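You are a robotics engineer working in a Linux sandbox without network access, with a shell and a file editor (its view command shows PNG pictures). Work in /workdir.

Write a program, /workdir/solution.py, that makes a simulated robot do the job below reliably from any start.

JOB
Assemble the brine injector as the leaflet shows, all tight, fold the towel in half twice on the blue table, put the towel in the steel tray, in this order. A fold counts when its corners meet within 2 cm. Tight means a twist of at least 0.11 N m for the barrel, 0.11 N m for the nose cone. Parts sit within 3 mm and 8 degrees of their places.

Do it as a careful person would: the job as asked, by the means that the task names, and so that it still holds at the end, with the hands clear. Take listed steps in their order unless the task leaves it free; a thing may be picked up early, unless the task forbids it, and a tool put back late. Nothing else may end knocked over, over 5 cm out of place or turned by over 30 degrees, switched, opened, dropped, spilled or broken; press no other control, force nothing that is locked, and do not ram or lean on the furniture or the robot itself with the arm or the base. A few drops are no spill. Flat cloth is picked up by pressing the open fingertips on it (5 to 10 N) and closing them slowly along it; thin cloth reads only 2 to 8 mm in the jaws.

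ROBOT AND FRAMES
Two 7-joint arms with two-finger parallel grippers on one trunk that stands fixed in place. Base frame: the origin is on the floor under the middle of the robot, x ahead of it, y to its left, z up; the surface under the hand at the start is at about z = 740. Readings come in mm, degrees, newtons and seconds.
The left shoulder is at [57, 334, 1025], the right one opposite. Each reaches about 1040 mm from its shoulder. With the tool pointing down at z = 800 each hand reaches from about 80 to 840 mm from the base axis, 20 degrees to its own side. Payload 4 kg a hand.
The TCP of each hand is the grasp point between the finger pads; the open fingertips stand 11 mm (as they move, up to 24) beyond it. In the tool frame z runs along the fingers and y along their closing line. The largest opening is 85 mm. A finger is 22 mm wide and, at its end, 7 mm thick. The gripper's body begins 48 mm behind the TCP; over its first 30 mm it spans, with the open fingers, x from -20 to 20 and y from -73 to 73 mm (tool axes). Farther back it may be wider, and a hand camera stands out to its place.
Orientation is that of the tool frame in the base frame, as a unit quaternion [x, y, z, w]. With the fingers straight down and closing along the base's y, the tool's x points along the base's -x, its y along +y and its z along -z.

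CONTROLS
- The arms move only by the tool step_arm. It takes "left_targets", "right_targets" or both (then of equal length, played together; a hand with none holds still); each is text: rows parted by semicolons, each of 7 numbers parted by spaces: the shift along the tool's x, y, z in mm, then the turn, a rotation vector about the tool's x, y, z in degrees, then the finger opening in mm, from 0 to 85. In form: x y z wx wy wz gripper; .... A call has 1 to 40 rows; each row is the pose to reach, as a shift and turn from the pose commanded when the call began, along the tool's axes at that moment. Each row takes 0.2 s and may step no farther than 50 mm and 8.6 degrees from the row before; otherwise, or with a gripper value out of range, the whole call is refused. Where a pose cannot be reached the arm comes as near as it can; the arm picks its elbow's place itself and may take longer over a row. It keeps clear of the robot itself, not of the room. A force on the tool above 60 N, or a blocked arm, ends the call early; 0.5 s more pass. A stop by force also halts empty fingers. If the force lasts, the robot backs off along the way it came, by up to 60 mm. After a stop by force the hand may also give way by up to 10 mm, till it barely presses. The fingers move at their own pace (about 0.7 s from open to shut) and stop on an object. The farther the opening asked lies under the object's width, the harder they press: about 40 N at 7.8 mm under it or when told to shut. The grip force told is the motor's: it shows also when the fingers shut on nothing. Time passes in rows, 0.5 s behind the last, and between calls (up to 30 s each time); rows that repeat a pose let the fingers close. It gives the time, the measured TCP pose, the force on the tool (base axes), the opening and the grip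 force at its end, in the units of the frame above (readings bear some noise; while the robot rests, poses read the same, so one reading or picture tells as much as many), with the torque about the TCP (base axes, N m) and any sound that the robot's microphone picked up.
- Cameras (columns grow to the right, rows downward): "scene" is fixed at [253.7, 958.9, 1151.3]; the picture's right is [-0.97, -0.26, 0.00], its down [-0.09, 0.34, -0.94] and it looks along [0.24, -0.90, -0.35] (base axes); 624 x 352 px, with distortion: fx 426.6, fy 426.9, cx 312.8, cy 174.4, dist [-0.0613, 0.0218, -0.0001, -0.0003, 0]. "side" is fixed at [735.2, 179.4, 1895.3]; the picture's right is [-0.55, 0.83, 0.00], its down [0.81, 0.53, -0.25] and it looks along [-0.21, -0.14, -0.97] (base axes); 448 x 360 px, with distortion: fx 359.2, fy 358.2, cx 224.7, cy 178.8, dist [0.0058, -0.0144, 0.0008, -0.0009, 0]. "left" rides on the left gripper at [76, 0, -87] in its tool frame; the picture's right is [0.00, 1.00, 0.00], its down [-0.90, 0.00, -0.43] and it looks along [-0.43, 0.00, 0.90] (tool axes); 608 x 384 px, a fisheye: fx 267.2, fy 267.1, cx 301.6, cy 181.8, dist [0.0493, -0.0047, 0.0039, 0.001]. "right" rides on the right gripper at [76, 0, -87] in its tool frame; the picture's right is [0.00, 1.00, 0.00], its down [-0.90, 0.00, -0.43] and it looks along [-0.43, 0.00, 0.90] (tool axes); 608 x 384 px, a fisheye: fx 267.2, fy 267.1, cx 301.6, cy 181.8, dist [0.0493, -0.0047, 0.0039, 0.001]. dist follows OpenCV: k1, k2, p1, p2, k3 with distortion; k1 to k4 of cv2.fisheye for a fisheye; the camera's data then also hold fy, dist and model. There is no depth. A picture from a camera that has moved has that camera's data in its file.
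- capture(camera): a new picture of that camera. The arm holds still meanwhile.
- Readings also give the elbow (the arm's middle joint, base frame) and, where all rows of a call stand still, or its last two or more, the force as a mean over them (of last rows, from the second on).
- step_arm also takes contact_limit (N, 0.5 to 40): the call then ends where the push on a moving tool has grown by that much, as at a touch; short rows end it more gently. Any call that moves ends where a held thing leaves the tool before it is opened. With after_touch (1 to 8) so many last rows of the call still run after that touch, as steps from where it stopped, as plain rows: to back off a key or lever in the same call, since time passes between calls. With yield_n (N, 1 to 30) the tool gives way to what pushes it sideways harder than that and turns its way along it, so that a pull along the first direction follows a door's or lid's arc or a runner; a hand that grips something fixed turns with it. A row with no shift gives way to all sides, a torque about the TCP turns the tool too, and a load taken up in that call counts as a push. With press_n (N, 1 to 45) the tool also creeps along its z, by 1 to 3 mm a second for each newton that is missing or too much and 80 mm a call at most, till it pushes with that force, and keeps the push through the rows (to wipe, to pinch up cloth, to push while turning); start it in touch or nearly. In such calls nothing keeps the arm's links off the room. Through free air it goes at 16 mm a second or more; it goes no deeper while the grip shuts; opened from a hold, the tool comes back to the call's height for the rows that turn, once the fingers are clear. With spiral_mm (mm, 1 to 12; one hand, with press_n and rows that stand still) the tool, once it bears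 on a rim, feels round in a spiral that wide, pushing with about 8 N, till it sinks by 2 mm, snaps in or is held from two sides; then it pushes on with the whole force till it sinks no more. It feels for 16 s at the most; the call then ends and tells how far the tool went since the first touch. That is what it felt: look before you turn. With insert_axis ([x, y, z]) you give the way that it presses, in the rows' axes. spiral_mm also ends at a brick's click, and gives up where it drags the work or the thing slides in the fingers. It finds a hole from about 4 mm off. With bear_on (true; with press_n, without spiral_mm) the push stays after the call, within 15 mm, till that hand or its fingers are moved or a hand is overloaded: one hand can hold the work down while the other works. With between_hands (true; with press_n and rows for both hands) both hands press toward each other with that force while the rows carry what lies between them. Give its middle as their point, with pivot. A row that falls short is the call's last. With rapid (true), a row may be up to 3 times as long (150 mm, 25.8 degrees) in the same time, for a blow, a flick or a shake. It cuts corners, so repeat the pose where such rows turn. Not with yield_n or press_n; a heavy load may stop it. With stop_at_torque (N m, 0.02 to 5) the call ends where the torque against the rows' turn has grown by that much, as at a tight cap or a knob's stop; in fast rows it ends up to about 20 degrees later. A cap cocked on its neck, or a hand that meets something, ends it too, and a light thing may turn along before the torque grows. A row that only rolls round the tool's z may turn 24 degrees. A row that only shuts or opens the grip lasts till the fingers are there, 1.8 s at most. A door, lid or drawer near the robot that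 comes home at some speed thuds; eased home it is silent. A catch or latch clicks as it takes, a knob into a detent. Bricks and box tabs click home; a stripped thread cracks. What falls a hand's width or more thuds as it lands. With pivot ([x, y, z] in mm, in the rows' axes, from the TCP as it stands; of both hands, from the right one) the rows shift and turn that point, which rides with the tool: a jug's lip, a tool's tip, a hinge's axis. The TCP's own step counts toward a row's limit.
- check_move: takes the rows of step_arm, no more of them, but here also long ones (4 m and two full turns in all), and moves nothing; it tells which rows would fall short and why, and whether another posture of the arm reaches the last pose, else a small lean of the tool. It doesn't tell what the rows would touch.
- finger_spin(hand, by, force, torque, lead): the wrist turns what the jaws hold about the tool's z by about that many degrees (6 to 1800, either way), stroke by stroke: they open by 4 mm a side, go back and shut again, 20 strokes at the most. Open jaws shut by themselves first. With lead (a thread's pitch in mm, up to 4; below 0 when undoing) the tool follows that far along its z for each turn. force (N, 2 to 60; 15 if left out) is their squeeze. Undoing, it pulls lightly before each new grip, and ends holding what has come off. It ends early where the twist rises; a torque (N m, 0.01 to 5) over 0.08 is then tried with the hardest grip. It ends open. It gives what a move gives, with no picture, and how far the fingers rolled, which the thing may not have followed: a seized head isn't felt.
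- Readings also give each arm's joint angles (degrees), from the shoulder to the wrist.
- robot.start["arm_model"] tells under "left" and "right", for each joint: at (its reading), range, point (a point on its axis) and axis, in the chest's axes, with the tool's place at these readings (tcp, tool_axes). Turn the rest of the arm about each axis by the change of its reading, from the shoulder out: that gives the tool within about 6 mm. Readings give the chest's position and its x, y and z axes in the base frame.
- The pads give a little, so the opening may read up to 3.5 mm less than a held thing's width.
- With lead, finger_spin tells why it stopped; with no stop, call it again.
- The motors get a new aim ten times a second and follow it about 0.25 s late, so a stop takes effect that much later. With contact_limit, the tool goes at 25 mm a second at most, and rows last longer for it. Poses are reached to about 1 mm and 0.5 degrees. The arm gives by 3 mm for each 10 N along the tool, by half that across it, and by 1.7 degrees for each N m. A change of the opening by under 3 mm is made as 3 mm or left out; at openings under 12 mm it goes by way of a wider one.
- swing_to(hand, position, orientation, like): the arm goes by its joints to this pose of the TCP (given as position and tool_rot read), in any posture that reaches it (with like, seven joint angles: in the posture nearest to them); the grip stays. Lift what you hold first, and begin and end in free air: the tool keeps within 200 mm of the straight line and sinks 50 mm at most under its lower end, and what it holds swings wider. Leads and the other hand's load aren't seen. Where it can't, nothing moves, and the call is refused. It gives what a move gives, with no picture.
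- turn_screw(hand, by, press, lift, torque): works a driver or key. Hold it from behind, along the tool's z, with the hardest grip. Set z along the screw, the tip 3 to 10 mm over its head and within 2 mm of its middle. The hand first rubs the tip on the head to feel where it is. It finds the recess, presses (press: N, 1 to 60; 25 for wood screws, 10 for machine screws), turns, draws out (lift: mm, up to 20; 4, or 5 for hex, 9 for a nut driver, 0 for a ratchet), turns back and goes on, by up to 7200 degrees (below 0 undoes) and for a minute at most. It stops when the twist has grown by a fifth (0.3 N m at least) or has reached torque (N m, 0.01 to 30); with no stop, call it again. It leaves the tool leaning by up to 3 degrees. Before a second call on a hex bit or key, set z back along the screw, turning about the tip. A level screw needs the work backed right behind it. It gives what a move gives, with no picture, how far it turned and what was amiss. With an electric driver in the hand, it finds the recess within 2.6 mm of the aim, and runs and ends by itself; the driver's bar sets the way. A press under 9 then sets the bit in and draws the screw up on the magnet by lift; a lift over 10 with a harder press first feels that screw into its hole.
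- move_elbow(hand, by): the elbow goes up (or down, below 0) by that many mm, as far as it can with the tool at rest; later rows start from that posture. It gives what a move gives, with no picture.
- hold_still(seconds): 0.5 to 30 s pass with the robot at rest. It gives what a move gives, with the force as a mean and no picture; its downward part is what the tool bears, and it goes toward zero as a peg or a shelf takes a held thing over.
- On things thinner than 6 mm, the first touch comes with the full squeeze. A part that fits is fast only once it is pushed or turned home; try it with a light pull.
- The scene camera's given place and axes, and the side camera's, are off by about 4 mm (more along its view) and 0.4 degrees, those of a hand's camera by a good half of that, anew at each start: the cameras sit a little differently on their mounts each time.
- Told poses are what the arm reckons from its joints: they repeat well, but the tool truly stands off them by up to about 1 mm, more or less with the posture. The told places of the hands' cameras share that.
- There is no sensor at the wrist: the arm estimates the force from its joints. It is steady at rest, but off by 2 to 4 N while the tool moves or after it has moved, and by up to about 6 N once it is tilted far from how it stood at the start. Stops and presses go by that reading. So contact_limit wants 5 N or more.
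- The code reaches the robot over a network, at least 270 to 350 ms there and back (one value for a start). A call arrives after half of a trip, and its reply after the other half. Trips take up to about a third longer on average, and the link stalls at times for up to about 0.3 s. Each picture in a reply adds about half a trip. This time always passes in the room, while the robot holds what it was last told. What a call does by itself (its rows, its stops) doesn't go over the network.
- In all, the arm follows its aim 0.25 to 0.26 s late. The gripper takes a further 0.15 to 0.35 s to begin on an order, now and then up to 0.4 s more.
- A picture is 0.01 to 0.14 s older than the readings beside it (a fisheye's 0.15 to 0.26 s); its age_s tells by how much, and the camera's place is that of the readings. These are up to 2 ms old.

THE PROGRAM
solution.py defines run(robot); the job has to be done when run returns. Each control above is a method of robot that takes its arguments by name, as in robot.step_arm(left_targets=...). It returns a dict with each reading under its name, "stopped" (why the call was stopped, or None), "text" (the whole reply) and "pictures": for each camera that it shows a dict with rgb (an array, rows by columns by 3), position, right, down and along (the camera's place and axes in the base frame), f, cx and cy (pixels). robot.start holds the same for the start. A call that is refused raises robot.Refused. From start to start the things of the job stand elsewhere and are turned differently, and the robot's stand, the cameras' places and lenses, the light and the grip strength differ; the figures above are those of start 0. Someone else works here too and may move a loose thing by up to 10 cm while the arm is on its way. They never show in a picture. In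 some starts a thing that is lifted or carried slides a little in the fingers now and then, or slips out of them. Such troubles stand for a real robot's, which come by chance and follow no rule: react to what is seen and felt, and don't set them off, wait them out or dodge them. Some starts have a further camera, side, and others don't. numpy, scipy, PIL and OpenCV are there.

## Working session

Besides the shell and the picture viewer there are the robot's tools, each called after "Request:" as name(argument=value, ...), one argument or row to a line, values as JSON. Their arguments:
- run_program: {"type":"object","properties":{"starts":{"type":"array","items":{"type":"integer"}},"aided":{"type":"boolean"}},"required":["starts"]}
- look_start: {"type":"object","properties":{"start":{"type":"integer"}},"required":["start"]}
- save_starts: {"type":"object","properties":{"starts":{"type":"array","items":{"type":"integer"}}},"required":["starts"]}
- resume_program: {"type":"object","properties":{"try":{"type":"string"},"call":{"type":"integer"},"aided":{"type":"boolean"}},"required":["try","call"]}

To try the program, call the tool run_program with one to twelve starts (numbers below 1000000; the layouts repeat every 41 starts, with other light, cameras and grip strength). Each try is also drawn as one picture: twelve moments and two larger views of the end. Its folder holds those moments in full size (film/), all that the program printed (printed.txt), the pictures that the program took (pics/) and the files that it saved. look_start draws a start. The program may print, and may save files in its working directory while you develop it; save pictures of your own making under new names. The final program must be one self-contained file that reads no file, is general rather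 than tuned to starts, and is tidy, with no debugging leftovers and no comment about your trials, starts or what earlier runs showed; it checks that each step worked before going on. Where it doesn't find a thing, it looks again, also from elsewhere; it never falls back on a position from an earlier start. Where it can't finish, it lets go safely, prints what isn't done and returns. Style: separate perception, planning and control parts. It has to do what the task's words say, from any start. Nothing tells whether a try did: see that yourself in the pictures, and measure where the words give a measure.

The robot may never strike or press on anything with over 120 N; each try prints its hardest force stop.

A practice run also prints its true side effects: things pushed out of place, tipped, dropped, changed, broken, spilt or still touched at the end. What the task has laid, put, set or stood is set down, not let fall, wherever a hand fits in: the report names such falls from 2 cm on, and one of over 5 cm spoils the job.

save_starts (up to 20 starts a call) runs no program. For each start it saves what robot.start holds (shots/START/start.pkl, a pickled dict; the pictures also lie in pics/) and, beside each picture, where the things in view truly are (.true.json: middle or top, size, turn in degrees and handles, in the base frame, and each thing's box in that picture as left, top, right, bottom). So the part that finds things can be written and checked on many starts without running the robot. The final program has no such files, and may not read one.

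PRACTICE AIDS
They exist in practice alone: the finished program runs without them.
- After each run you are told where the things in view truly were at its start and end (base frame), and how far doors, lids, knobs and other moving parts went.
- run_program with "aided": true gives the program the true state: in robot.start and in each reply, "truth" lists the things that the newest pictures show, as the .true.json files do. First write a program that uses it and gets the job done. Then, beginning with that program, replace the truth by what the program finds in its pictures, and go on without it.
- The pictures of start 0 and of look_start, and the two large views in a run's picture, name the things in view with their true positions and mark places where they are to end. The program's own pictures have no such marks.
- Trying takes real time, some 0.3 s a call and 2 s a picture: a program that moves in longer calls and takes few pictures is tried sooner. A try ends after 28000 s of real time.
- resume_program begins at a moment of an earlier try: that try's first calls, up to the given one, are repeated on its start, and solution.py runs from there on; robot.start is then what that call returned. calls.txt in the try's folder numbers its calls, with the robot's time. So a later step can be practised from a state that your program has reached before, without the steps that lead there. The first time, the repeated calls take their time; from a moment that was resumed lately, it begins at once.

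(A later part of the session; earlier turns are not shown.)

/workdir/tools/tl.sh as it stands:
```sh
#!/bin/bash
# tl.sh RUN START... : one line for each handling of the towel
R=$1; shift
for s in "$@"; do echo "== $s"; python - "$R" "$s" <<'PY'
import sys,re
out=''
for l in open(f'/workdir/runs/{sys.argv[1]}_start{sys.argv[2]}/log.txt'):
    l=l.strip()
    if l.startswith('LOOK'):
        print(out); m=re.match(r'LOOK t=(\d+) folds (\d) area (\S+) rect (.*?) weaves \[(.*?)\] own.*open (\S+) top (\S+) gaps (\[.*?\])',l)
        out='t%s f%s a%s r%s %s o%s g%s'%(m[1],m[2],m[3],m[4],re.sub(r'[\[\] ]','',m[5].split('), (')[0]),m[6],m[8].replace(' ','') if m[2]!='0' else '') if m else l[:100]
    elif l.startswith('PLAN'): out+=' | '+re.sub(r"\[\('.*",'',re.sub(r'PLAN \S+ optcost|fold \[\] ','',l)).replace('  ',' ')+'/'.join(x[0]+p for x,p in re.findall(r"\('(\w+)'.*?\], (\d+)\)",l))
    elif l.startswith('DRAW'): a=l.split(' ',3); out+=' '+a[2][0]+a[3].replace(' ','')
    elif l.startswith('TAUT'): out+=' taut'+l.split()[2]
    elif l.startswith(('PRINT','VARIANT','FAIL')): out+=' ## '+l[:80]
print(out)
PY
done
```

```bash
cd /workdir && cat src/h_plan3.py
```

```text
# ---------------------------------------------------------------------------
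# Planning: how to handle the towel
# ---------------------------------------------------------------------------

ASIDE = 18.0  # of a nip from the cloth's edge, across the closing line
GLIDE = 0.28  # the slope on which the hanging cloth is brought down, so that its end trails from the first touch
WIDEST = 315.0  # how far apart two corners are pulled at most
HOVER = 3.0  # of the fingertips over the table, before they are pressed on to smooth the cloth
OVERLAP = 4.0  # a fold is made this far behind the middle, as its upper half creeps back when it is laid


@dataclasses.dataclass
class Pinch:
    """How the fingertips gather the cloth, and how they let it go."""

    sweep: float  # the opening from which they close
    press: float
    creep: float = 0.0  # how far the hand goes outward meanwhile; at half the sweep, one finger stands still
    smooths: bool = False  # they open bearing on the cloth, the inner one standing still, and so undo the pinch
    lean: float = 0.0  # of the hand at the end
    tug: float = 0.0  # they come down backwards, so that the hem falls outward, and then draw the cloth taut again by this much

    @property
    def taken_up(self):
        """How much cloth on each side of the middle gets between the fingers."""
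        return self.sweep / 2 - 5

    @property
    def ahead(self):
        """How far the cloth will lie ahead of where it is let go."""
        return self.sweep + 8 if self.smooths else self.sweep / 2

    @property
    def stroke(self):
        """How far the hand goes outward while it lets go."""
        return self.smooths * self.sweep / 2 + self.tug


SHAKE, SPREAD = Pinch(42, 7), Pinch(42, 7, smooths=True, tug=32)
FOLDS, CARRY = (Pinch(42, 7), Pinch(80, 10, lean=20)), Pinch(80, 10, -40, smooths=True)


@dataclasses.dataclass
class Nip:
    """Where the fingertips hold the cloth. They close along the outward direction; the hand leans that way."""

    point: np.ndarray
    outward: np.ndarray
    lean: float = 0.0

    def tool(self, side, pitch):
        R = turn(np.cross(Z, self.outward), self.lean) @ down(bearing(self.outward) + 90 * side, pitch)
        return Pose(self.point - fingertip(0) * R[:, 2] + 11 * abs(math.sin(math.radians(pitch))) * Z, R)

    def shifted(self, shift):
        return Nip(self.point + shift, self.outward)


def front_of(nips):
    return nips[0].outward if len(nips) == 1 else unit(np.cross(nips[1].point - nips[0].point, Z))


def abreast(middle, outward, span, lean=0.0, count=2):
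    """Nips side by side, from the right to the left of the outward direction."""
    return [Nip(middle + k * span * np.cross(Z, outward), outward, lean) for k in ((-0.5, 0.5) if count == 2 else (0,))]


@dataclasses.dataclass
class Hang:
    """How the cloth hangs from its nips: their span, and its drop below them, give or take the doubt."""

    span: float
    drop: float
    doubt: float = 12.0
    slack: bool = False  # the span is a guess; the true one has to be felt
    neat: bool = True  # it hangs by a line of its weave, and so will lie flat

    @classmethod
    def by_corners(cls, span):
        return cls(span, float(np.interp(span, (150, 215, 275, WIDEST), (330, 305, 247, 245))), 22, neat=False)


@dataclasses.dataclass
class Handling:
    """Lifting the cloth by some nips till it hangs free, then drawing it out one way, and a little along the table, to an end."""

    nips: list
    pinch: Pinch
    hang: Hang
    way: np.ndarray
    end: np.ndarray
    slip: float
    lean: float
    clearance: float
    cost: float = 0.0
    folded: tuple = ()  # if it makes a fold: the length of the spine, and the depth from there to the open edge

    def stages(self):
        """The nips over the cloth, on it, lifted, with it hanging, carried over, round the first touch, and at the end."""
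        nips, way, (span, drop, doubt, slack, _) = self.nips, self.way, dataclasses.astuple(self.hang)
        outward, middle, gap = front_of(nips), np.mean([nip.point for nip in nips], axis=0), norm(nips[0].point - nips[-1].point)
        touch, glide = self.end - (drop + self.slip) * way + drop * Z, way / GLIDE - Z
        top, early = touch - doubt * glide, min(max(drop - 190, 0) / 220, 0.5)
        hanging = middle + early * (top - middle) * [1, 1, 0] + ((1 - early / 4) * drop + self.clearance) * Z
        later = [(top + max(self.clearance - doubt, 1) * Z, self.lean), (top, self.lean), (touch + (doubt + 8) * glide, self.lean)]
        if self.pinch.smooths:
            later += [(self.end - self.pinch.tug / 3 * way + 28 * Z, 0), (self.end - self.pinch.tug * way + HOVER * Z, 0)]
        else:
            later += [(self.end + 10 * Z, self.pinch.lean)]
        return [[nip.shifted(70 * Z + unit(nip.point - middle) * max(90 - gap / 2, 0)) for nip in nips], nips,
                [nip.shifted(40 * Z + self.pinch.creep * nip.outward) for nip in nips],
                abreast(hanging, turn(Z, early * wrap(bearing(way) - bearing(outward))) @ outward,
                        np.clip(gap - 15, 140, 215) if slack else span, 0, len(nips)),
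                *(abreast(point, way, span, lean, len(nips)) for point, lean in later)]


@dataclasses.dataclass
class Pat:
    """Sliding the fingers sideways along the floor, against the layers that stand out at an edge of the folded towel."""

    nips: list
    way: np.ndarray
    stroke: float
    cost: float
    pinch = Pinch(14, 0)

    def stages(self, height=6.0):
        steps = (0, 70), (0, height), (self.stroke, height), (self.stroke - 6, height)
        return [[self.nips[0].shifted(along * self.way + up * Z)] for along, up in steps]


@dataclasses.dataclass
class Course:
    """One hand's share in handling the cloth: a pose for each stage, and one drawn back."""

    arm: Arm
    stance: tuple
    poses: list
    way: list  # the same in shorter steps, each with its joint angles and the room that the arm takes up
    joints: np.ndarray
    cost: float
    bulk: np.ndarray


def courses_for(planner, arm, nips, pinch, counts):
    """The ways in which one arm can take these nips, stage by stage."""
    courses, rise = [], level_under(nips[1].point, planner.things) - TABLE_Z
    nips = [nips[0], nips[1].shifted((rise + 6 * (rise > 0)) * Z), *nips[2:]]
    for side, pitch in itertools.product((1, -1), (0, 14, -14, 26)):
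        poses = [nip.tool(side, pitch) for nip in nips]
        poses.append(poses[-1].shifted(pinch.stroke * nips[-1].outward) @ Pose(-55 * Z))
        way = [poses[0], *through(poses, counts)]
        joints, strain = planner.posture(arm, way)
        if joints is None:
            continue
        parts = (pinch.sweep, way[:counts[0] + 1]), (20, way[counts[0]:]), (max(pinch.smooths * pinch.sweep, 32), way[-1:])
        balls = [placed_at(hand_balls(width), part) for width, part in parts]
        room = min(gaps(b, planner.obstacles("table", "towel"), 25).min() for b in balls)
        if room > 5:
            cost = strain + abs(pitch) / 14 + 4 * shortfall(room, 25) + np.abs(joints[0] - arm.joints).max() / 150
            courses.append(Course(arm, (side, pitch), poses, way, joints, cost, arm.bulk(way, joints, 20)))
    return courses


def share_out(planner, stages, pinch, bound=np.inf):
    """The cheapest way, if below the bound, for the arms to take the nips through these stages: its cost, and a course for each nip."""
    hands, best = list(zip(*stages)), None
    counts = [*paces([[nip.tool(1, 0) for nip in nips] for nips in hands], 60, 20), 1]
    for arms in itertools.permutations(planner.arms, len(hands)):
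        for courses in itertools.product(*(courses_for(planner, *pair, pinch, counts) for pair in zip(arms, hands))):
            cost = sum(course.cost for course in courses)
            if cost < bound and len(courses) == 2:
                room = apart(courses[0].bulk, courses[1].bulk).min()
                cost += 4 * shortfall(room, 45) if room > 20 else np.inf
            if cost < bound:
                best, bound = courses, cost
    return bound, best


def plan_handling(planner, options):
    """The cheapest of these handlings that the arms can do, and its courses."""
    best, least, patience, pickups = (None, None), np.inf, 10, {}
    for option in sorted(options, key=lambda option: option.cost):
        if id(option.nips) not in pickups:
            pickups[id(option.nips)] = share_out(planner, option.stages()[:3], option.pinch)[0]
        if option.cost >= least - 2 or not patience:
            break
        if option.cost + pickups[id(option.nips)] < least:
            patience -= least < np.inf
            cost, courses = share_out(planner, option.stages(), option.pinch, least - option.cost)
            if courses:
                best, least = (option, courses), option.cost + cost
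    return best


class Floor:
    """How unwelcome the towel is at each spot of the table's front part: lying there, swept along, or with the hands at it."""

    STEP = 6.0
    WEIGHTS = {"stand": (0, 7, 0, 20), "leaflet": (1, 1.5, 16, 22), "tray": (4, 0.6, 2, 12), "board": (1, 1, 1, 20)}  # and a margin

    def __init__(self, things):
        self.table, self.stand = things["table top"].pose, things["stand"].pose.p
        self.spots = np.stack(np.meshgrid(*(np.arange(*ends, self.STEP) for ends in ((-540, 300), (-600, 500))), [0], indexing="ij"), -1)[:, :, 0]
        self.brink = shortfall(np.maximum(self.inland(self.table @ self.spots) + 10, 0), 25)
        self.layers = np.multiply.outer((0, 0.2, 1), self.brink)
        for name, (*weights, margin) in self.WEIGHTS.items():
            corners = self.table.inverse() @ (things[name].pose @ things[name].shape.vertices) - self.spots[0, 0]
            free = cv2.fillConvexPoly(np.ones(self.brink.shape, np.uint8), cv2.convexHull(np.int32(corners[:, 1::-1] / self.STEP + 0.5)), 0)
            self.layers += np.multiply.outer(weights, shortfall(self.STEP * cv2.distanceTransform(free, cv2.DIST_L2, 5), margin))
        self.home = np.zeros(3)
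        self.place = functools.cache(self.place)
        self.home = self.place(0, 300, 360, 0, 1, 0)[0]

    def inland(self, points):
        """How far behind the table's near edge some points are."""
        return (self.table.inverse() @ points)[..., 0] + TABLE_TOP.vertices[:, 0].max()

    def place(self, yaw, length, width, slip, care, pull=1.0):
        """The middle of the best place for a rectangle that is drawn this way, the last of it along the table, and its cost."""
        offsets = lattice(*[np.arange(-60, 61) * self.STEP] * 2, [0]) @ self.table.R.T
        along, across = offsets @ heading(yaw), np.abs(offsets @ heading(yaw + 90)) < width / 2
        lying, swept, ahead = (across & (along < length / 2) & (along > length / 2 - depth) for depth in (length, length + slip, 40))
        layers = (self.layers[0] + care * self.brink, *self.layers[1:])
        cost = sum(cv2.filter2D(layer, -1, np.float64(weights.reshape(121, 121)), borderType=cv2.BORDER_REPLICATE)
                   for layer, weights in zip(layers, (lying, swept, ahead))) * self.STEP ** 2 / 2500
        spots = self.table @ self.spots
        cost += pull * (np.linalg.norm(spots - self.home, axis=-1) / 100) ** 2
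        cost += (np.maximum(spots[..., 0] + offsets[swept, 0].max() - 700, 0) / 50) ** 2
        cost += (np.maximum(220 - spots[..., 0] - offsets[swept, 0].min(), 0) / 30) ** 2
        cost[(self.spots[..., 0] > -80) | (np.abs(self.spots[..., 1]) > 200)] = np.inf
        best = np.unravel_index(cost.argmin(), cost.shape)
        return spots[best].copy(), float(cost[best])


def layings(floor, nips, pinch, hang, width, cost, folded=()):
    """Options for laying the cloth out anew on the table, with the outward side of the nips ahead."""
    options, length = [], 10 * round((hang.drop + pinch.ahead) / 10)
    for way, (extra, care, stint) in itertools.product(map(heading, range(0, 360, 30)), ((35, 6, 0), (10, 6, 1.5), (10, 0.7, 8))):
        slip = (hang.doubt + 8) * (1 / GLIDE - 1) + extra
        middle, crowding = floor.place(bearing(way), length, width, slip + hang.doubt, care)
        end = middle + way * (hang.drop - pinch.ahead) / 2
        tail = end - hang.drop * way
        crowding += 0 if folded else (max(-170 - tail[1], 0) * abs(way[1]) + max(tail[0] - 640, 0)) / 12  # out of one arm's reach
        for lean in (0, 30, 55)[:2 + (hang.drop > 300)]:
            option = Handling(nips, pinch, hang, way, end, slip, lean, 20 if hang.drop > 380 else 35, 0, folded)
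            track = np.array([[nip.point for nip in stage] for stage in option.stages()[1:]])
            nearness = shortfall(np.linalg.norm((np.linspace(track[:-1], track[1:], 5) - floor.stand)[..., :2], axis=-1).min() - 55, 55)
            overboard = shortfall(max(floor.inland(track[3:].mean(1)).min() + 20, 0), 110) * (2 if len(nips) > 1 else 40)
            askew = abs(way[0] * way[1]) * (8 if len(nips) > 1 and hang.drop > 200 else 2)
            option.cost = cost + crowding + askew + (angle_between(front_of(nips), way) + lean) / 60 + 10 * nearness + overboard + stint
            options.append(option)
    return options


def turned_round(nips):
    return [Nip(nip.point, -nip.outward) for nip in nips[::-1]]


def nips_on(weave, axis, across, ends):
    """Nips at the two ends of a line along an axis of the weave; their outward side is that of the higher places."""
    frames = [weave.frame(np.roll((along, across), axis)) for along in ends]
    nips = [Nip(vec(*frame[0, :2], TABLE_Z), unit(frame[2 - axis])) for frame in frames]
    return nips if np.cross(nips[1].point - nips[0].point, Z) @ nips[0].outward > 0 else nips[::-1]


def held_before(nip, last):
    return any(norm((nip.point - other.point)[:2]) < 60 for other in last)


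def stretchings(floor, outline, last, toll):
    """Options for lifting the towel by a long line of its weave: at best a hem, and the one that trailed last.

    Mostly it is turned over, which leaves the held edge on top; a short hem falls open from there in the first fold."""
    lines = []
    for weave, axis, end in itertools.product(outline.weaves, (0, 1), (0, 1)):
        size, hem_at = TOWEL if len(weave.cells) > 20 else np.roll(vec(*TOWEL[::-1]), axis), end * weave.last[1 - axis]
        doubled = outline.area < 0.6 * TOWEL.prod() and weave.last[axis] > 6 and weave.last[1 - axis] < 4
        for across, first, final in weave.strips(axis):
            inside, missing = abs(across - hem_at) - 0.5, STRIPES[axis] - 1 - (final - first)
            if final - first < 4 or inside >= weave.last[1 - axis] / 2:
                continue
            hem = min(weave.hems[1 - axis, end] * STRIPES[axis] / (final - first), 1) if inside <= doubled else 0
            fault = outline.fault(weave, np.roll(lattice((first - 0.5, final + 0.5), [hem_at + end - 0.5]), axis, 1))
            inset = (SPREAD.sweep / 2 + 7) / CELL[1 - axis]
            nips = nips_on(weave, axis, across + (2 * end - 1) * (1 - inset), (first + 0.08, final - 0.08))
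            nips = nips if end else turned_round(nips)
            span = max(norm(nips[0].point - nips[1].point), (final - first - 0.18) * size[axis] / STRIPES[axis]) + 1
            drop = math.hypot(size[1 - axis] - (inside + inset) * CELL.min() - SPREAD.taken_up, ASIDE + missing * CELL[axis])
            leading = 1 + (nips[0].outward @ last[0].outward if last else 0)
            doubt = leading * (1 if weave.last[1 - axis] == STRIPES[1 - axis] - 1 else 6) + 20 * (1 - hem) + min(fault, 20) / 3
            cost = toll + 4.5 * missing + 6 * (final - first < 5) + (3 + 3 * doubled) * abs(inside - doubled) + doubt - 6 * axis
            lines.append((cost, axis == missing == 0, nips, Hang(span, min(drop, 400), 18), TOWEL[axis] + 10))
    idle = 25 if outline.area > 0.9 * TOWEL.prod() else 10
    return [option for cost, lengthwise, nips, *rest in sorted(lines, key=lambda line: line[0])[:4]
            for option in layings(floor, nips, SPREAD, *rest, cost + 10 * (not lengthwise))
            + layings(floor, turned_round(nips), SHAKE, *rest, cost + idle * lengthwise)]


def nips_at_corner(trust, point, ways):
    """Where to take a corner. One that lies flat is pinched along its weave, as it would only shear on the bias."""
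    point, inward = vec(*point[:2], TABLE_Z), unit(ways.sum(0))
    if trust < 0.6:
        return [Nip(point + 45 * inward, -inward)]
    normals = np.cross(Z, ways * [[1], [-1]])
    return [Nip(point + max(21 + 45 * ways[0] @ ways[1], 8) * hem + 31 * normal, -normal) for hem, normal in zip(ways, normals)]


def shakings_out(floor, outline, last, toll):
    """Options for lifting the towel by two of its corners, or else by one.

    A corner may also lie hidden where the towel was held last, and at the point farthest from there."""
    found = outline.corners()[:5]
    found.append((0.55, *outline.farthest_from([nip.point for nip in last] or [found[0][1] if found else floor.home])))
    corners = [(corner[0], nip) for corner in found for nip in nips_at_corner(*corner)]
    options = [option for trust, nip in sorted(corners, key=lambda corner: -corner[0])[:4]
               for option in layings(floor, [nip], SHAKE, Hang(0, 390, 20, neat=False), 250,
                                     toll + 56 - 14 * trust + 6 * held_before(nip, last))]
    corners += [(0.65, nip) for nip in last if outline.value("cloth", nip.point[None, None]) > 0.5]
    pairs = []
    for (first_trust, first), (second_trust, second) in itertools.permutations(corners, 2):
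        gap, front = norm(first.point - second.point), front_of([first, second])
        if 100 < gap < 430 and not (held_before(first, last) and held_before(second, last)):
            nips = [Nip(nip.point, nip.outward * (1 if nip.outward @ front > 0 else -1)) for nip in (first, second)]
            cost = 71 - 27 * (first_trust + second_trust) + np.clip(gap - 210, 0, 70) / 12 - 4 * (nips[0].outward + nips[1].outward) @ front
            pairs.append((cost, nips))
    slack = dataclasses.replace(Hang.by_corners(215), slack=True)
    return options + [option for cost, nips in sorted(pairs, key=lambda pair: pair[0])[:8]
                      for option in layings(floor, nips, SHAKE, slack, 350, toll + cost)]


def halving(floor, nips, pinch, spine, depth, cost):
    """Options for folding the cloth along the line through two nips, by lifting it there and laying it down doubled."""
    return layings(floor, nips, pinch, Hang(norm(nips[0].point - nips[1].point), depth - pinch.taken_up), spine + 20, cost, (spine, depth))


def first_folds(floor, outline, drawn):
    """Options for the first fold, if the towel lies open. Its middle is found by counting stripes from a short hem.

    The hem by which it was last drawn may be turned in. That half has to go on top, where it can be checked afterwards."""
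    options = []
    for weave, sense in itertools.product(outline.weaves[:1], (1, -1)):
        (length, width), start = weave.last, weave.last[0] * (sense < 0)
        trailed = sense * unit(weave.frame(weave.last / 2)[1]) @ drawn > 0.9
        if width == STRIPES[1] - 1 and length >= STRIPES[0] - 1 - 2 * trailed:
            sides, rows = vec(-0.5, width + 0.5), np.abs(weave.cells[:, 0] - start)
            near, far = (outline.fault(weave, lattice(start + sense * vec(*places), sides)) for places in ((-0.5, 2, 4), (5, 6, 7)))
            cost = (5 * max(near - 6, 0) + 1.5 * max(far - 7, 0) + 8 * max(7 - length, 0) - 25
                    + 4 * max(5 * width - (rows < 5).sum() - 1, 0) + 2 * (2 * width - (np.abs(rows - 6) < 1).sum()) * (length > 6))
            nips = nips_on(weave, 1, start + sense * ((STRIPES[0] - 1) / 2 + OVERLAP / CELL[0]), sides + vec(ASIDE, -ASIDE) / CELL[1])
            options += halving(floor, turned_round(nips) if sense > 0 else nips, FOLDS[0], TOWEL[1], TOWEL[0] / 2, cost)
    return options


def nips_by_spine(outline, spine, span=0.0):
    """Nips behind that edge of the folded towel which faces this way, and how the cloth would hang from them."""
    pose, depth, _ = outline.rectangle(spine)
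    middle = pose @ ((depth / 2 - CARRY.ahead + CARRY.sweep / 2) * X)
    return abreast(middle, pose.R[:, 0], span, 0, 1 + (span > 0)), Hang(span, depth - CARRY.ahead, 15)


def second_folds(floor, outline, spine, sizes):
    """Options for the second fold, halfway between the pairs of corners; the last resort is to lay the towel elsewhere by its spine."""
    pose, (length, width) = outline.rectangle(spine)[0], sizes
    right, left = pose @ np.pad(outline.open_ends(pose).mean(0), ((0, 0), (0, 1)))
    across = unit(left - right)
    middle = (right + left) / 2 + np.cross(across, Z) * norm(pose.p - (right + left) / 2)
    nips, hang = nips_by_spine(outline, spine, length - 2 * ASIDE)
    return layings(floor, nips, CARRY, hang, length + 20, 25) + [option for outward in (across, -across) for option in halving(
        floor, abreast(middle - OVERLAP * outward, outward, width - 2 * ASIDE), FOLDS[1], width, length / 2, 0)]


def stowings(tray, outline, spine, side):
    """Options for drawing the folded towel into the tray by the spine of its last fold, at best with room left round its corners."""
    nips, hang = nips_by_spine(outline, spine)
    ways = [(sign * tray.pose.R[:, axis], 15 * side * axis, 12 * (1 - axis)) for axis in (0, 1) for sign in (1, -1)]
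    return [Handling(nips, CARRY, hang, way, tray.pose.p + aside * np.cross(way, Z) + 9 * Z, 50, 0, 75,
                     cost + angle_between(nips[0].outward, way) / 60) for way, aside, cost in ways]


def pattings(things, tip, way, along, depth):
    """Options for pushing a corner of the folded towel in by some depth; its edge runs on along another way."""
    tip = vec(*tip[:2], level_under(tip, things))
    return [Pat([Nip(tip + inside * along - (11 + margin) * way, along)], way, margin + depth, (8 - margin) / 2 + inside / 4)
            for margin, inside in itertools.product((8, 4, 0, -5, -10), (9, 16))]
```

```bash
cd /workdir && tools/tl.sh 018 7 18 12 48 79 38 40 63 32 22 59 53 | cut -c1-250
```

```text
== 7
 ## VARIANT 18
t31 f0 a0.33 r205 177 0  o0.31 g |  41.6 span -174 drop 305 lean 30 - front 54 way 0 r0/l14 T[6.7,3.0] T[3.7,3.0] taut292 T[3.7,3.0] T[3.3,3.0]
t86 f0 a0.39 r174 236 0 (8,3,3,0.0,0.1,0.3,0.1 o0.38 g |  27.6 span -234 drop 305 lean 0 - front -34 way 0 r0/l0 T[4.1,3.3] T[4.1,3.3] taut259 T[4.1,3.3] T[4.1,3.3]
t130 f0 a0.45 r248 163 0 (5,3,3,0.0,0.0,0.0,0.1 o0.47 g |  35.8 span -254 drop 305 lean 0 - front -39 way 0 r0/l0 T[3.0,3.0] T[3.0,3.0] taut305 T[3.0,3.0] T[3.0,3.0]
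t182 f0 a0.58 r268 282 0 (24,5,6,0.8,0.0,0.7,0.0) o0.55 g |  10.4 span 176 drop 321 lean 0 - front 31 way 0 r14/l0 T[2.2,3.0] T[2.2,3.0] T[2.2,3.0]
t228 f0 a0.93 r330 292 0 (49,8,7,1.0,0.2,0.7,1.0) o0.88 g |  -8.1 fold [290. 175.] span 252 drop 159 lean 30 - front 178 way 180 l0/r0 T[2.2,2.2] T[2.2,2.2] T[2.2,2.2]
t263 f1 a0.53 r182 300 16 (21,3,7,0.0,1.0,0.1,0.4) o0.5 g[5,10,286,289,296,299] ## PRINT fold 1  seen True true 10 in 0.00 |  0.5 fold [175. 145.] span 139 drop 110 lean 30 - front 89 way 90 l0/r14 ## PRINT At the towel: step_arm was refused: the con
t366 f1 a0.47 r190 261 147 (7,3,3,0.0,0.4,0.1,0.0 o0.45 g[5,7,283,285,290,292] ## PRINT fold 1  seen False true 7 in 0.00 |  2.7 fold [175. 145.] span 139 drop 110 lean 30 - front 83 way 120 l0/r26 ## PRINT At the towel: step_arm was refused: the con
t462 f1 a0.43 r189 246 inf (7,3,3,0.0,0.5,0.4,0.0 o0.41 g[5,7,279,279,285,285] ## PRINT fold 1  seen False true 7 in 0.00 |  4.1 fold [175. 145.] span 139 drop 110 lean 30 - front -80 way -90 l26/r0 F[5.9,16.3] ## PRINT time up
== 18
 ## VARIANT 26
t26 f0 a0.27 r158 157 0 (1,1,1,0.0,0.1,0.0,0.0) o0.24 g |  37.7 span -153 drop 305 lean 30 - front 53 way 0 r0/l14 T[4.8,2.2] T[4.4,2.2] taut274 T[4.4,2.2] T[4.8,2.2]
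t81 f0 a0.38 r156 116 0 (12,4,4,0.0,0.1,0.6,0.1 o0.38 g |  28.0 span -151 drop 305 lean 30 - front 59 way 0 r26/l0 T[1.5,2.2] F[0.7,2.2]
t128 f0 a0.19 r107 197 0  o0.2 g |  52.4 span -123 drop 305 lean 30 - front 10 way 0 r14/l14 T[1.1,4.1] F[0.7,4.1] ## FAIL Traceback (most recent call last): ## PRINT FAIL <run_path>.Failure: the towel is not to be found
== 12
 ## VARIANT 10
t27 f0 a0.27 r199 162 0  o0.25 g |  37.6 span -141 drop 305 lean 30 - front 80 way 0 r26/l14 T[2.9,2.9] T[2.4,2.9] taut306 T[2.4,2.9] T[2.4,2.9]
t97 f0 a0.40 r164 279 0 (3,3,1,0.2,0.0,0.4,0.0 o0.42 g |  21.5 span -128 drop 305 lean 30 - front 44 way 0 r14/l14 F[2.4,0.0]
t140 f0 a0.42 r178 276 0 (4,2,3,0.0,0.1,0.3,0.1 o0.44 g |  30.0 span -126 drop 305 lean 30 - front 43 way 0 r14/l0 T[2.4,2.4] T[2.4,2.4] taut256 T[2.4,2.4] T[2.4,2.4]
t192 f0 a0.93 r315 299 0 (46,7,7,1.0,0.4,0.8,0.9) o0.88 g |  -18.6 fold [290. 175.] span 255 drop 159 lean 0 - front -174 way 180 l0/r14 T[2.4,1.9] T[2.4,1.9] T[2.4,2.4]
t232 f1 a0.54 r184 308 40 (21,3,7,0.2,0.5,0.1,0.3) o0.52 g[28,44,270,295,296,319] ## PRINT fold 1  seen False true 44 in 0.00 |  5.0 span 250 drop 272 lean 30 - front -176 way 180 l14/r26 T[3.2,3.5] T[2.9,3.2] T[3.2,3.2]
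t278 f0 a0.32 r105 316 0 (7,1,7,1.0,0.0,0.2,0.0) o0.3 g |  19.9 span 255 drop 308 lean 30 - front 0 way 0 r26/l14 T[9.6,3.2] T[8.3,3.2] T[8.8,3.2]
t327 f0 a0.34 r121 305 0 (12,2,7,0.1,0.5,0.3,0.0) o0.33 g |  30.9 span 250 drop 308 lean 30 - front 1 way 0 r0/l0 T[4.5,4.8] T[4.0,4.8] T[4.5,4.8]
t373 f0 a0.43 r140 315 0 (9,2,7,1.0,0.0,0.1,0.2) o0.41 g |  18.4 span 250 drop 308 lean 30 - front 9 way 0 r0/l0 T[2.4,2.4] T[2.4,2.4] T[2.4,2.4]
t416 f0 a0.95 r327 297 0 (49,7,7,1.0,0.0,0.9,0.9) o0.9 g |  -23.7 fold [290. 175.] span 254 drop 159 lean 30 - front -179 way 180 l0/r0 T[2.4,2.4] T[2.4,2.4] T[2.4,2.4]
t449 f1 a0.51 r180 299 18 (19,3,7,0.0,0.5,0.1,0.4) o0.51 g[9,18,287,289,294,296] ## PRINT fold 1  seen True true 16 in 0.00 |  1.8 fold [175. 145.] span 139 drop 110 lean 30 - front 92 way 90 l14/r0 T[4.5,4.0] T[4.5,4.0] T[4.5,4.0]
t498 f2 a0.29 r162 193 29 (9,3,3,0.0,0.1,0.1,0.4) o0.27 g[11,15,19,20,21,24] ## PRINT fold 2  seen False true 24 in 0.00
t527 f2 a0.29 r161 192 26 (9,3,3,0.0,0.1,0.1,0.4) o0.27 g[9,15,17,20,20,20] ## PRINT fold 2  seen False true 21 in 0.00 ## PRINT time up
== 48
 ## VARIANT 18
t26 f0 a0.33 r203 176 0  o0.31 g |  41.4 span -174 drop 305 lean 30 - front 54 way 0 r0/l14 T[6.5,10.8] T[3.1,10.8] taut295 T[3.1,10.1] T[3.1,10.1]
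t78 f0 a0.41 r174 245 0 (11,5,4,0.2,0.1,0.1,0.1) o0.42 g |  22.0 span -250 drop 305 lean 0 - front -37 way 0 r0/l0 F[0.0,3.1]
t116 f0 a0.43 r195 247 0 (13,6,4,0.4,0.1,0.1,0.1) o0.4 g |  23.4 span -175 drop 305 lean 30 - front 54 way 0 r0/l14 T[3.6,2.9] T[3.6,2.4] taut224 T[3.1,2.4] T[3.1,2.4]
t172 f0 a0.74 r269 294 0 (30,5,7,1.0,0.0,0.7,0.4) o0.71 g |  -0.7 span 249 drop 308 lean 0 - front 3 way 0 r0/l0 T[2.4,2.4] T[2.4,2.4] T[2.4,2.4]
t214 f0 a0.95 r327 298 0 (49,7,7,0.9,0.0,0.9,0.9) o0.9 g |  -24.4 fold [290. 175.] span 254 drop 159 lean 30 - front -179 way 180 l0/r0 T[2.4,2.4] T[2.4,2.4] T[2.4,2.4]
t246 f1 a0.54 r182 303 8 (21,3,7,0.0,1.0,0.4,0.4) o0.5 g[5,8,290,291,294,295] ## PRINT fold 1  seen True true 6 in 0.00 |  0.5 fold [175. 145.] span 139 drop 110 lean 30 - front 90 way 90 l0/r14 ## PRINT At the towel: step_arm was refused: the contro
t348 f1 a0.46 r183 262 143 (7,3,3,0.0,0.5,0.4,0.0 o0.44 g[5,8,278,279,282,283] ## PRINT fold 1  seen False true 6 in 0.00 |  2.8 fold [175. 145.] span 139 drop 110 lean 30 - front -97 way -120 l14/r0 F[7.7,24.7]
t441 f1 a0.44 r184 250 inf (9,3,3,0.0,0.5,0.4,0.0 o0.42 g[5,7,260,261,264,265] ## PRINT fold 1  seen False true 6 in 0.00 |  3.0 fold [175. 145.] span 139 drop 110 lean 30 - front -94 way -90 l14/r0 F[4.8,12.7]
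t533 f1 a0.43 r179 243 inf (15,3,6,0.0,0.9,0.4,0.4) o0.41 g[5,7,246,248,250,252] ## PRINT fold 1  seen False true 6 in 0.00 |  0.7 fold [175. 145.] span 139 drop 110 lean 30 - front 90 way 90 l0/r14 ## PRINT time up
== 79
 ## VARIANT 18
t26 f0 a0.34 r211 180 0 (2,1,2,0.2,0.0,0.1,0.0) o0.32 g |  29.5 span -177 drop 305 lean 0 - front 51 way 0 r0/l14 T[2.0,2.4] T[2.0,2.4] taut305 T[2.0,2.4] T[2.0,2.4]
t78 f0 a0.50 r259 242 0 (16,6,4,0.4,0.1,0.8,0.0 o0.49 g |  24.8 span -174 drop 305 lean 30 - front 46 way 0 r0/l14 T[2.4,2.4] T[2.4,2.4] taut241 T[2.4,2.4] T[2.4,2.4]
t132 f0 a0.95 r325 298 0 (49,7,7,1.0,0.0,0.9,0.9) o0.91 g |  -24.4 fold [290. 175.] span 255 drop 159 lean 30 - front -177 way 180 l0/r0 T[2.4,2.4] T[2.4,2.4] T[2.4,2.4]
t172 f1 a0.53 r182 301 9 (21,3,7,0.0,1.0,0.4,0.4) o0.5 g[2,10,290,292,295,297] ## PRINT fold 1  seen True true 8 in 0.00 |  0.5 fold [175. 145.] span 139 drop 110 lean 30 - front 90 way 90 r0/l14 F[14.8,10.0]
t260 f1 a0.52 r181 293 5 (21,3,7,0.0,1.0,0.4,0.4) o0.5 g[2,9,289,291,292,294] ## PRINT fold 1  seen True true 8 in 0.00 |  2.5 fold [175. 145.] span 139 drop 110 lean 0 - front 93 way 60 r0/l14 ## PRINT At the towel: step_arm was refused: the control
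t355 f1 a0.44 r181 249 inf (6,3,2,0.0,0.4,0.4,0.0 o0.43 g[1,11,219,220,225,226] ## PRINT fold 1  seen False true 9 in 0.00 |  2.0 fold [175. 145.] span 139 drop 110 lean 30 - front 95 way 90 r0/l14 ## PRINT At the towel: step_arm was refused: the con
t454 f1 a0.37 r186 207 inf (10,3,4,0.0,0.5,0.3,0.0 o0.35 g[3,10,171,172,176,177] ## PRINT fold 1  seen False true 8 in 0.00 |  2.4 fold [175. 145.] span 139 drop 110 lean 30 - front 100 way 90 r0/l26 F[13.2,17.6] ## PRINT time up
== 38
 ## VARIANT 18
t26 f0 a0.34 r212 180 0 (2,1,2,0.2,0.0,0.1,0.0) o0.32 g |  29.9 span -176 drop 305 lean 0 - front 50 way 0 r0/l14 T[2.8,2.4] T[2.4,2.4] taut301 T[2.8,2.4] T[2.8,2.4]
t74 f0 a0.42 r220 263 0 (11,6,3,0.1,0.0,0.3,0.0) o0.4 g |  26.8 span -176 drop 305 lean 0 - front 58 way 0 r0/l14 T[7.6,1.6] T[7.6,1.6] taut192 T[4.4,1.6] T[4.8,1.6]
t121 f0 a0.77 r301 277 0 (34,7,7,0.9,0.1,0.7,0.2) o0.74 g |  4.3 span 212 drop 313 lean 0 - front 12 way 0 r0/l14 T[2.4,2.4] T[2.4,2.4] T[2.4,2.4]
t163 f0 a0.94 r326 297 0 (51,8,7,1.0,0.5,1.0,0.8) o0.89 g |  -22.0 fold [290. 175.] span 252 drop 159 lean 30 - front 176 way 180 l0/r0 T[2.4,2.4] T[2.4,2.4] T[2.4,2.4]
t202 f1 a0.53 r182 303 7 (21,3,7,0.0,1.0,0.4,0.4) o0.5 g[2,10,288,288,289,289] ## PRINT fold 1  seen True true 1 in 0.00 |  0.5 fold [175. 145.] span 139 drop 110 lean 30 - front 90 way 90 r0/l26 ## PRINT At the towel: step_arm was refused: the contr
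t304 f1 a0.46 r180 265 95 (7,3,3,0.0,0.4,0.0,0.4 o0.43 g[5,10,228,229,232,233] ## PRINT fold 1  seen False true 5 in 0.00 |  0.6 fold [175. 145.] span 139 drop 110 lean 30 - front 94 way 90 r0/l26 F[22.8,4.4]
t396 f1 a0.46 r178 271 103 (7,3,3,0.0,0.4,0.0,0.0 o0.43 g[9,14,227,230,240,243] ## PRINT fold 1  seen False true 14 in 0.00 |  2.5 fold [175. 145.] span 139 drop 110 lean 30 - front -90 way -90 l14/r0 F[6.0,17.2]
t492 f1 a0.46 r192 270 92 (7,3,3,0.0,0.4,0.0,0.1 o0.44 g[10,11,209,215,220,225] ## PRINT fold 1  seen False true 10 in 0.00 |  2.0 fold [175. 145.] span 139 drop 110 lean 0 - front 95 way 60 r0/l26 ## PRINT time up
== 40
 ## VARIANT 10
t26 f0 a0.30 r201 108 0 (1,1,1,0.2,0.0,0.2,0.0) o0.28 g |  26.2 span -154 drop 305 lean 0 - front 92 way 0 r14/l0 T[10.0,2.4] T[10.0,2.4] taut253 T[9.6,2.4] T[9.6,2.4]
t76 f0 a0.60 r196 285 0 (22,7,6,0.8,0.0,0.9,0.0) o0.56 g |  11.2 span 176 drop 321 lean 0 - front 46 way 0 r0/l14 T[2.4,2.4] T[2.4,2.4] T[2.4,2.4]
t132 f0 a0.92 r328 293 0 (45,7,7,1.0,0.0,0.9,0.4) o0.88 g |  -12.7 fold [290. 175.] span 251 drop 159 lean 30 - front -180 way 180 l0/r0 T[2.4,2.4] T[2.4,2.4] T[2.4,2.4]
t171 f1 a0.53 r181 300 7 (21,3,7,0.0,1.0,0.4,0.4) o0.51 g[2,3,292,294,295,297] ## PRINT fold 1  seen True true 3 in 0.00 |  0.5 fold [175. 145.] span 139 drop 110 lean 30 - front 90 way 90 r0/l14 T[6.5,5.2] T[6.0,5.2] T[6.0,5.2]
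t218 f2 a0.27 r152 185 8 (9,3,3,0.0,0.5,0.4,0.4) o0.26 g[4,6,9,9,10,11] ## PRINT fold 2  seen True true 9 in 0.00
t245 f2 a0.27 r152 185 6 (9,3,3,0.0,0.5,0.4,0.4) o0.26 g[3,5,7,8,8,10] ## PRINT fold 2  seen True true 7 in 0.00 |  0.2 span 0 drop 64 lean 0 CARRY front 90 way 78 r0 T[9.6] T[9.6] T[9.6] T[9.6]
t287 f2 a0.21 r132 184 34 (7,3,3,0.0,0.0,0.0,0.0) o0.22 g[1,2,9,10,10,11] ## PRINT fold 2 stowed seen True true 7 in 1.00
t313 f2 a0.22 r135 184 27 (9,3,3,0.0,0.0,0.0,0.1) o0.23 g[1,2,7,9,9,10] ## PRINT fold 2 stowed seen True true 6 in 1.00 ## PRINT stowed at 313, gap 6 |  0.2 span 0 drop 47 lean 0 CARRY front 82 way 90 r0 T[9.6] T[9.6] T[9.6] T[9.6]
t346 f2 a0.22 r133 184 27 (3,3,1,0.0,0.2,0.4,0.0) o0.21 g[4,6,7,8,11,14] ## PRINT fold 2  seen False true 13 in 0.00 |  0.3 span 0 drop 45 lean 0 CARRY front 93 way 78 r0 T[10.3] T[10.3] T[10.3] T[10.3]
t382 f2 a0.18 r125 182 47 (2,2,1,0.0,0.0,0.0,0.0) o0.21 g[2,3,11,11,12,14] ## PRINT fold 2 stowed seen True true 12 in 1.00
t408 f2 a0.20 r129 183 39 (6,3,2,0.0,0.0,0.0,0.0) o0.21 g[2,3,11,11,13,13] ## PRINT fold 2 stowed seen True true 11 in 1.00 ## PRINT stowed at 408, gap 11 |  0.1 span 0 drop 41 lean 0 CARRY front 83 way 90 r14 T[9.2] T[9.2] T[9.2] T[9.2]
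t440 f2 a0.21 r129 187 30 (2,2,1,0.0,0.0,0.3,0.0) o0.2 g[4,13,13,16,25,28] ## PRINT fold 2  seen False true 27 in 0.00
t466 f2 a0.22 r133 185 28 (6,3,2,0.0,0.4,0.0,0.3) o0.2 g[2,11,12,12,20,20] ## PRINT fold 2  seen False true 19 in 0.00
t493 f2 a0.22 r135 184 28 (6,3,2,0.0,0.4,0.0,0.3) o0.21 g[4,10,11,14,17,21] ## PRINT fold 2  seen False true 19 in 0.00
t522 f2 a0.22 r135 185 30 (6,3,2,0.0,0.4,0.0,0.4) o0.21 g[7,8,11,14,14,20] ## PRINT fold 2  seen False true 18 in 0.00 |  0.7 span 0 drop 47 lean 0 CARRY front 119 way 78 r0 T[10.8] T[10.3] ## PRINT time up
== 63
 ## VARIANT 26
t28 f0 a0.31 r208 176 0 (1,1,1,0.1,0.0,0.0,0.0 o0.29 g |  24.9 span -187 drop 305 lean 0 - front 78 way 0 r0/l14 T[2.3,2.3] T[2.3,2.3] taut310 T[2.3,2.3] T[2.3,2.3]
t77 f0 a0.44 r111 80 0 (14,4,5,0.8,0.0,0.2,0.0 o0.42 g |  15.0 span 177 drop 321 lean 0 - front 50 way 0 r0/l14 T[2.3,2.3] T[2.3,2.3] T[2.3,2.3]
t125 f0 a0.92 r322 292 0 (50,8,7,1.0,0.4,0.8,0.9) o0.91 g |  -22.3 fold [290. 175.] span 250 drop 159 lean 30 - front 179 way 180 l0/r0 T[2.3,2.7] T[2.3,2.7] T[2.3,3.0]
t164 f1 a0.52 r181 299 15 (21,3,7,0.0,0.4,0.4,0.4) o0.51 g[5,13,292,295,296,299] ## PRINT fold 1  seen True true 13 in 0.00 |  0.1 fold [175. 145.] span 139 drop 110 lean 0 - front -93 way -90 l14/r0 F[4.6,14.1]
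t257 f1 a0.52 r179 300 11 (21,3,7,0.0,0.6,0.4,0.1) o0.51 g[9,12,286,288,295,297] ## PRINT fold 1  seen True true 12 in 0.00 |  0.9 fold [175. 145.] span 139 drop 110 lean 30 - front -93 way -90 l14/r0 ## PRINT At the towel: step_arm was refused: the 
t345 f1 a0.45 r180 260 134 (6,3,2,0.0,0.0,0.0,0.4 o0.44 g[8,10,228,231,236,239] ## PRINT fold 1  seen False true 10 in 0.00 |  2.4 fold [175. 145.] span 139 drop 110 lean 30 - front 92 way 90 r0/l26 ## PRINT At the towel: step_arm was refused: the co
t444 f1 a0.40 r184 225 inf (6,3,2,0.0,0.4,0.0,0.1) o0.38 g[12,13,169,175,181,187] ## PRINT fold 1  seen False true 13 in 0.00 |  0.2 fold [175. 145.] span 139 drop 110 lean 0 - front -93 way -90 l14/r0 F[1.5,2.3]
t538 f1 a0.44 r175 252 48 (13,3,6,0.0,0.2,0.1,0.0) o0.42 g[13,19,220,224,238,242] ## PRINT fold 1  seen False true 20 in 0.00 |  3.1 fold [175. 145.] span 139 drop 110 lean 30 - front 89 way 90 r0/l26 ## PRINT time up
== 32
 ## VARIANT 18
t26 f0 a0.31 r212 178 0 (2,2,1,0.2,0.0,0.0,0.1) o0.29 g |  32.1 span -166 drop 305 lean 0 - front 47 way 0 r0/l14 T[2.8,2.4] T[2.8,2.4] taut286 T[2.8,2.4] T[2.8,2.4]
t72 f0 a0.41 r201 241 0 (10,4,4,0.0,0.1,0.6,0.0) o0.37 g |  34.1 span -174 drop 305 lean 0 - front 46 way 0 r0/l14 T[4.0,8.4] T[4.0,8.4] taut230
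t122 f0 a0.18 r108 146 0  o0.17 g |  62.1 span 0 drop 390 lean 0 - front 157 way -90 l0 T[5.6] T[4.0] T[4.0]
t165 f0 a0.32 r227 167 0  o0.3 g |  43.5 span -165 drop 305 lean 0 - front 9 way 0 r14/l0 T[4.0,3.6] T[3.2,3.2] taut179 T[3.2,3.2] T[3.6,3.2]
t219 f0 a0.28 r135 224 0 (1,1,1,0.2,0.0,0.2,0.0) o0.26 g |  30.3 span -135 drop 305 lean 0 - front 36 way 0 r14/l14 T[8.0,2.4] T[7.6,2.4] taut171 T[7.6,2.4] T[7.6,2.4]
t277 f0 a0.27 r123 224 0  o0.24 g |  50.5 span -263 drop 305 lean 0 - front 0 way 0 r0/l14 T[7.6,2.4] T[6.0,2.4] taut309 T[6.0,2.4] T[6.0,2.4]
t328 f0 a0.54 r185 308 0 (17,6,5,0.6,0.0,0.2,0.0 o0.5 g |  13.7 span 176 drop 321 lean 0 - front 61 way 0 r0/l14 T[2.4,2.4] T[2.4,2.4] T[2.4,2.4]
t380 f0 a0.72 r326 223 0 (19,7,4,0.4,0.0,0.8,0.0 o0.67 g |  24.2 span 229 drop 321 lean 0 - front -88 way 0 r14/l0 T[2.4,2.4] T[2.4,2.4] T[2.4,2.4]
t429 f0 a0.81 r263 318 0 (35,7,6,0.8,0.4,0.8,0.0) o0.77 g |  21.1 span 227 drop 264 lean 0 - front -1 way 0 r0/l0 T[2.4,2.8] T[2.4,2.8] T[2.4,2.8]
t485 f0 a0.81 r268 325 0 (37,8,5,0.8,0.5,0.9,0.0) o0.82 g |  23.3 span 177 drop 321 lean 30 - front 89 way 0 r0/l14 T[2.4,2.4] T[2.4,2.4] T[2.0,2.4]
t531 f0 a0.88 r331 269 0 (45,8,6,0.9,0.5,0.0,1.0) o0.82 g |  20.2 span 212 drop 313 lean 0 - front -0 way 0 r0/l0 ## PRINT time up
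== 22
 ## VARIANT 26
t30 f0 a0.31 r209 177 0 (1,1,1,0.1,0.0,0.0,0.0) o0.29 g |  23.4 span -188 drop 305 lean 0 - front 78 way 0 r0/l14 T[2.2,2.2] T[2.2,2.2] taut309 T[2.2,2.2] T[2.2,2.2]
t74 f0 a0.51 r98 137 0 (19,5,5,0.6,0.1,0.4,0.0) o0.49 g |  27.8 span 141 drop 333 lean 0 - front 45 way 0 r0/l26 T[2.2,2.2] T[2.2,2.2] T[2.2,2.2]
t125 f0 a0.70 r327 220 0 (33,8,5,0.6,0.3,1.0,0.3) o0.68 g |  10.9 span 178 drop 321 lean 0 - front 2 way 0 r0/l14 T[1.9,2.2] T[1.9,2.2] T[1.9,2.2]
t171 f0 a0.94 r327 298 0 (53,8,7,0.7,0.5,0.9,0.9) o0.91 g |  -23.9 fold [290. 175.] span 256 drop 159 lean 30 - front 176 way 180 l0/r0 T[2.2,2.2] T[2.2,2.2] T[2.2,2.2]
t210 f1 a0.53 r181 301 7 (21,3,7,0.0,1.0,0.4,0.4) o0.5 g[3,9,294,294,297,297] ## PRINT fold 1  seen True true 3 in 0.00 |  0.2 fold [175. 145.] span 139 drop 110 lean 0 - front -90 way -90 l14/r0 F[3.3,24.1]
t302 f1 a0.52 r182 296 8 (21,3,7,0.0,1.0,0.2,0.4) o0.51 g[8,9,286,287,295,296] ## PRINT fold 1  seen True true 9 in 0.00 |  1.6 fold [175. 145.] span 139 drop 110 lean 30 - front -88 way -90 l14/r0 ## PRINT At the towel: step_arm was refused: the con
t396 f1 a0.45 r180 258 122 (6,3,2,0.0,0.4,0.0,0.2 o0.43 g[7,8,230,231,237,238] ## PRINT fold 1  seen False true 7 in 0.00 |  1.7 fold [175. 145.] span 139 drop 110 lean 30 - front -87 way -90 l14/r0 ## PRINT At the towel: step_arm was refused: the co
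t492 f1 a0.37 r183 221 inf (6,3,2,0.0,0.4,0.0,0.4 o0.36 g[9,12,174,174,186,186] ## PRINT fold 1  seen False true 12 in 0.00 |  2.9 fold [175. 145.] span 139 drop 110 lean 30 - front -82 way -150 l26/r0 ## PRINT At the towel: step_arm was refused: the
== 59
 ## VARIANT 26
t29 f0 a0.26 r156 158 0  o0.24 g |  38.0 span -154 drop 305 lean 30 - front 53 way 0 r0/l14 T[6.0,1.9] T[4.3,1.9] taut283 T[4.3,1.9] T[4.3,1.9]
t82 f0 a0.41 r190 116 0 (10,4,4,0.0,0.1,0.6,0.1) o0.45 g |  32.2 span -159 drop 305 lean 30 - front 54 way 0 r0/l14 T[3.1,4.3] T[3.1,4.3] taut159 T[3.1,3.1] T[3.6,3.1]
t134 f0 a0.69 r300 230 0 (28,7,5,0.6,0.4,0.1,0.8 o0.66 g |  19.6 span -238 drop 305 lean 0 - front 4 way 0 r0/l14 T[2.4,1.9] T[2.4,1.9] taut257 T[2.4,1.9] T[2.4,1.9]
t182 f0 a0.94 r325 299 0 (43,7,7,1.0,0.0,0.9,0.8) o0.89 g |  -12.9 fold [290. 175.] span 256 drop 159 lean 0 - front 178 way 180 l14/r0 T[2.4,1.9] T[2.4,1.9] T[2.4,1.9]
t219 f1 a0.56 r194 304 33 (26,4,7,1.0,0.2,0.4,0.6) o0.52 g[30,56,263,275,293,300] ## PRINT fold 1  seen False true 53 in 0.00 |  12.7 span 254 drop 308 lean 0 - front 0 way 0 r0/l0 T[5.5,4.3] T[5.5,4.3] T[6.0,4.0]
t266 f0 a0.46 r156 301 0 (18,3,7,1.0,0.5,0.3,0.4) o0.43 g |  -0.7 span 253 drop 272 lean 0 - front -4 way 0 r0/l0 T[2.4,2.9] T[2.4,2.9] T[2.4,2.9]
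t309 f0 a0.45 r134 299 0 (9,2,7,0.0,0.8,0.3,0.1 o0.43 g |  21.9 span -184 drop 305 lean 30 - front 60 way 0 r0/l0 T[1.9,2.4] T[1.9,2.4] taut239 T[1.9,2.4] T[1.9,2.4]
t361 f0 a0.65 r267 256 0 (26,6,6,0.8,0.2,0.6,0.0) o0.61 g |  17.4 span 176 drop 321 lean 30 - front -86 way 0 r14/l0 T[2.4,1.9] T[2.4,1.9] T[2.4,1.9]
t412 f0 a0.90 r325 292 0 (41,7,7,1.0,0.0,0.5,0.8) o0.85 g |  3.7 span 248 drop 308 lean 0 - front 4 way 0 r0/l0 T[2.4,2.4] T[2.4,2.4] T[2.4,2.4]
t451 f0 a0.95 r324 299 0 (42,6,7,1.0,0.0,0.8,0.8) o0.91 g |  -14.1 fold [290. 175.] span 255 drop 159 lean 30 - front 180 way 180 l0/r0 T[2.4,2.4] T[2.4,2.4] T[2.4,2.4]
t484 f1 a0.54 r181 309 30 (20,3,7,0.0,0.2,0.3,0.1) o0.52 g[16,33,278,294,294,310] ## PRINT fold 1  seen False true 34 in 0.00 |  3.7 fold [175. 145.] span 139 drop 110 lean 30 - front 87 way 90 l0/r14 ## PRINT time up
== 53
 ## VARIANT 10
t28 f0 a0.27 r197 161 0 (1,1,1,0.0,0.1,0.1,0.0) o0.25 g |  35.4 span -141 drop 305 lean 30 - front 81 way 0 r26/l14 T[2.9,2.9] T[2.9,2.9] taut287 T[2.9,2.9] T[2.9,2.9]
t100 f0 a0.43 r242 185 0 (17,6,5,0.4,0.2,0.7,0.0) o0.46 g |  21.5 span 214 drop 321 lean 0 - front -49 way 0 r14/l14 T[1.9,6.1] T[1.6,6.1] T[1.6,6.1]
t150 f0 a0.59 r281 248 0 (17,3,7,1.0,0.0,0.4,0.2 o0.58 g |  8.7 span 212 drop 277 lean 30 - front 67 way 0 r0/l0 T[1.9,2.6] T[1.9,2.6] T[1.9,2.6]
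t191 f0 a0.80 r277 294 0 (39,6,7,1.0,1.0,0.8,0.6) o0.75 g |  4.5 span 248 drop 308 lean 0 - front -3 way 0 r0/l0 T[2.6,2.6] T[2.6,2.6] T[2.6,2.6]
t230 f0 a0.95 r328 300 0 (48,7,7,1.0,0.2,0.8,0.9) o0.91 g |  -23.0 fold [290. 175.] span 256 drop 159 lean 0 - front -179 way 180 l0/r14 T[2.6,2.6] T[2.6,2.6] T[2.6,2.6]
t269 f1 a0.53 r183 302 9 (21,3,7,0.0,1.0,0.4,0.4) o0.5 g[5,7,292,294,295,297] ## PRINT fold 1  seen True true 5 in 0.00 |  0.5 fold [175. 145.] span 139 drop 110 lean 30 - front 89 way 90 r0/l14 T[4.5,3.8] T[4.5,3.5] T[4.8,3.5]
t316 f2 a0.28 r159 183 16 (9,3,3,0.0,0.5,0.4,0.1) o0.26 g[4,7,11,12,13,13] ## PRINT fold 2  seen True true 13 in 0.00
t344 f2 a0.28 r157 184 11 (9,3,3,0.0,0.5,0.0,0.4) o0.27 g[5,8,9,11,11,13] ## PRINT fold 2  seen True true 11 in 0.00 |  0.0 span 0 drop 69 lean 0 CARRY front 90 way 92 r0 T[10.2] T[10.2] T[10.2] T[10.2]
t386 f2 a0.24 r147 184 12 (9,3,3,0.0,0.0,0.0,0.0) o0.26 g[5,7,8,8,13,14] ## PRINT fold 2 stowed seen True true 13 in 1.00
t413 f2 a0.24 r148 185 14 (9,3,3,0.0,0.0,0.0,0.0) o0.26 g[4,5,6,10,13,16] ## PRINT fold 2 stowed seen True true 15 in 1.00
t440 f2 a0.25 r149 186 15 (9,3,3,0.0,0.0,0.0,0.0) o0.26 g[3,6,7,10,14,16] ## PRINT fold 2 stowed seen True true 15 in 0.89
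t469 f2 a0.25 r151 185 17 (9,3,3,0.0,0.0,0.0,0.0) o0.26 g[2,5,6,12,15,16] ## PRINT fold 2 stowed seen True true 16 in 0.94 ## PRINT stowed at 469, gap 16 |  1.4 span 0 drop 63 lean 0 CARRY front 95 way 180 r0 T[10.2] T[9.6] T[9.6] T[9.6]
t505 f2 a0.25 r138 185 70 (3,3,1,0.2,0.0,0.4,0.0 o0.24 g[4,4,5,10,12,15] ## PRINT fold 2  seen False true 14 in 0.00
t531 f2 a0.25 r142 184 14 (7,3,3,0.5,0.0,0.4,0.0) o0.24 g[5,5,6,11,12,15] ## PRINT fold 2  seen True true 13 in 0.00 |  1.4 span 0 drop 54 lean 0 CARRY front -175 way -88 r0 ## PRINT time up
```

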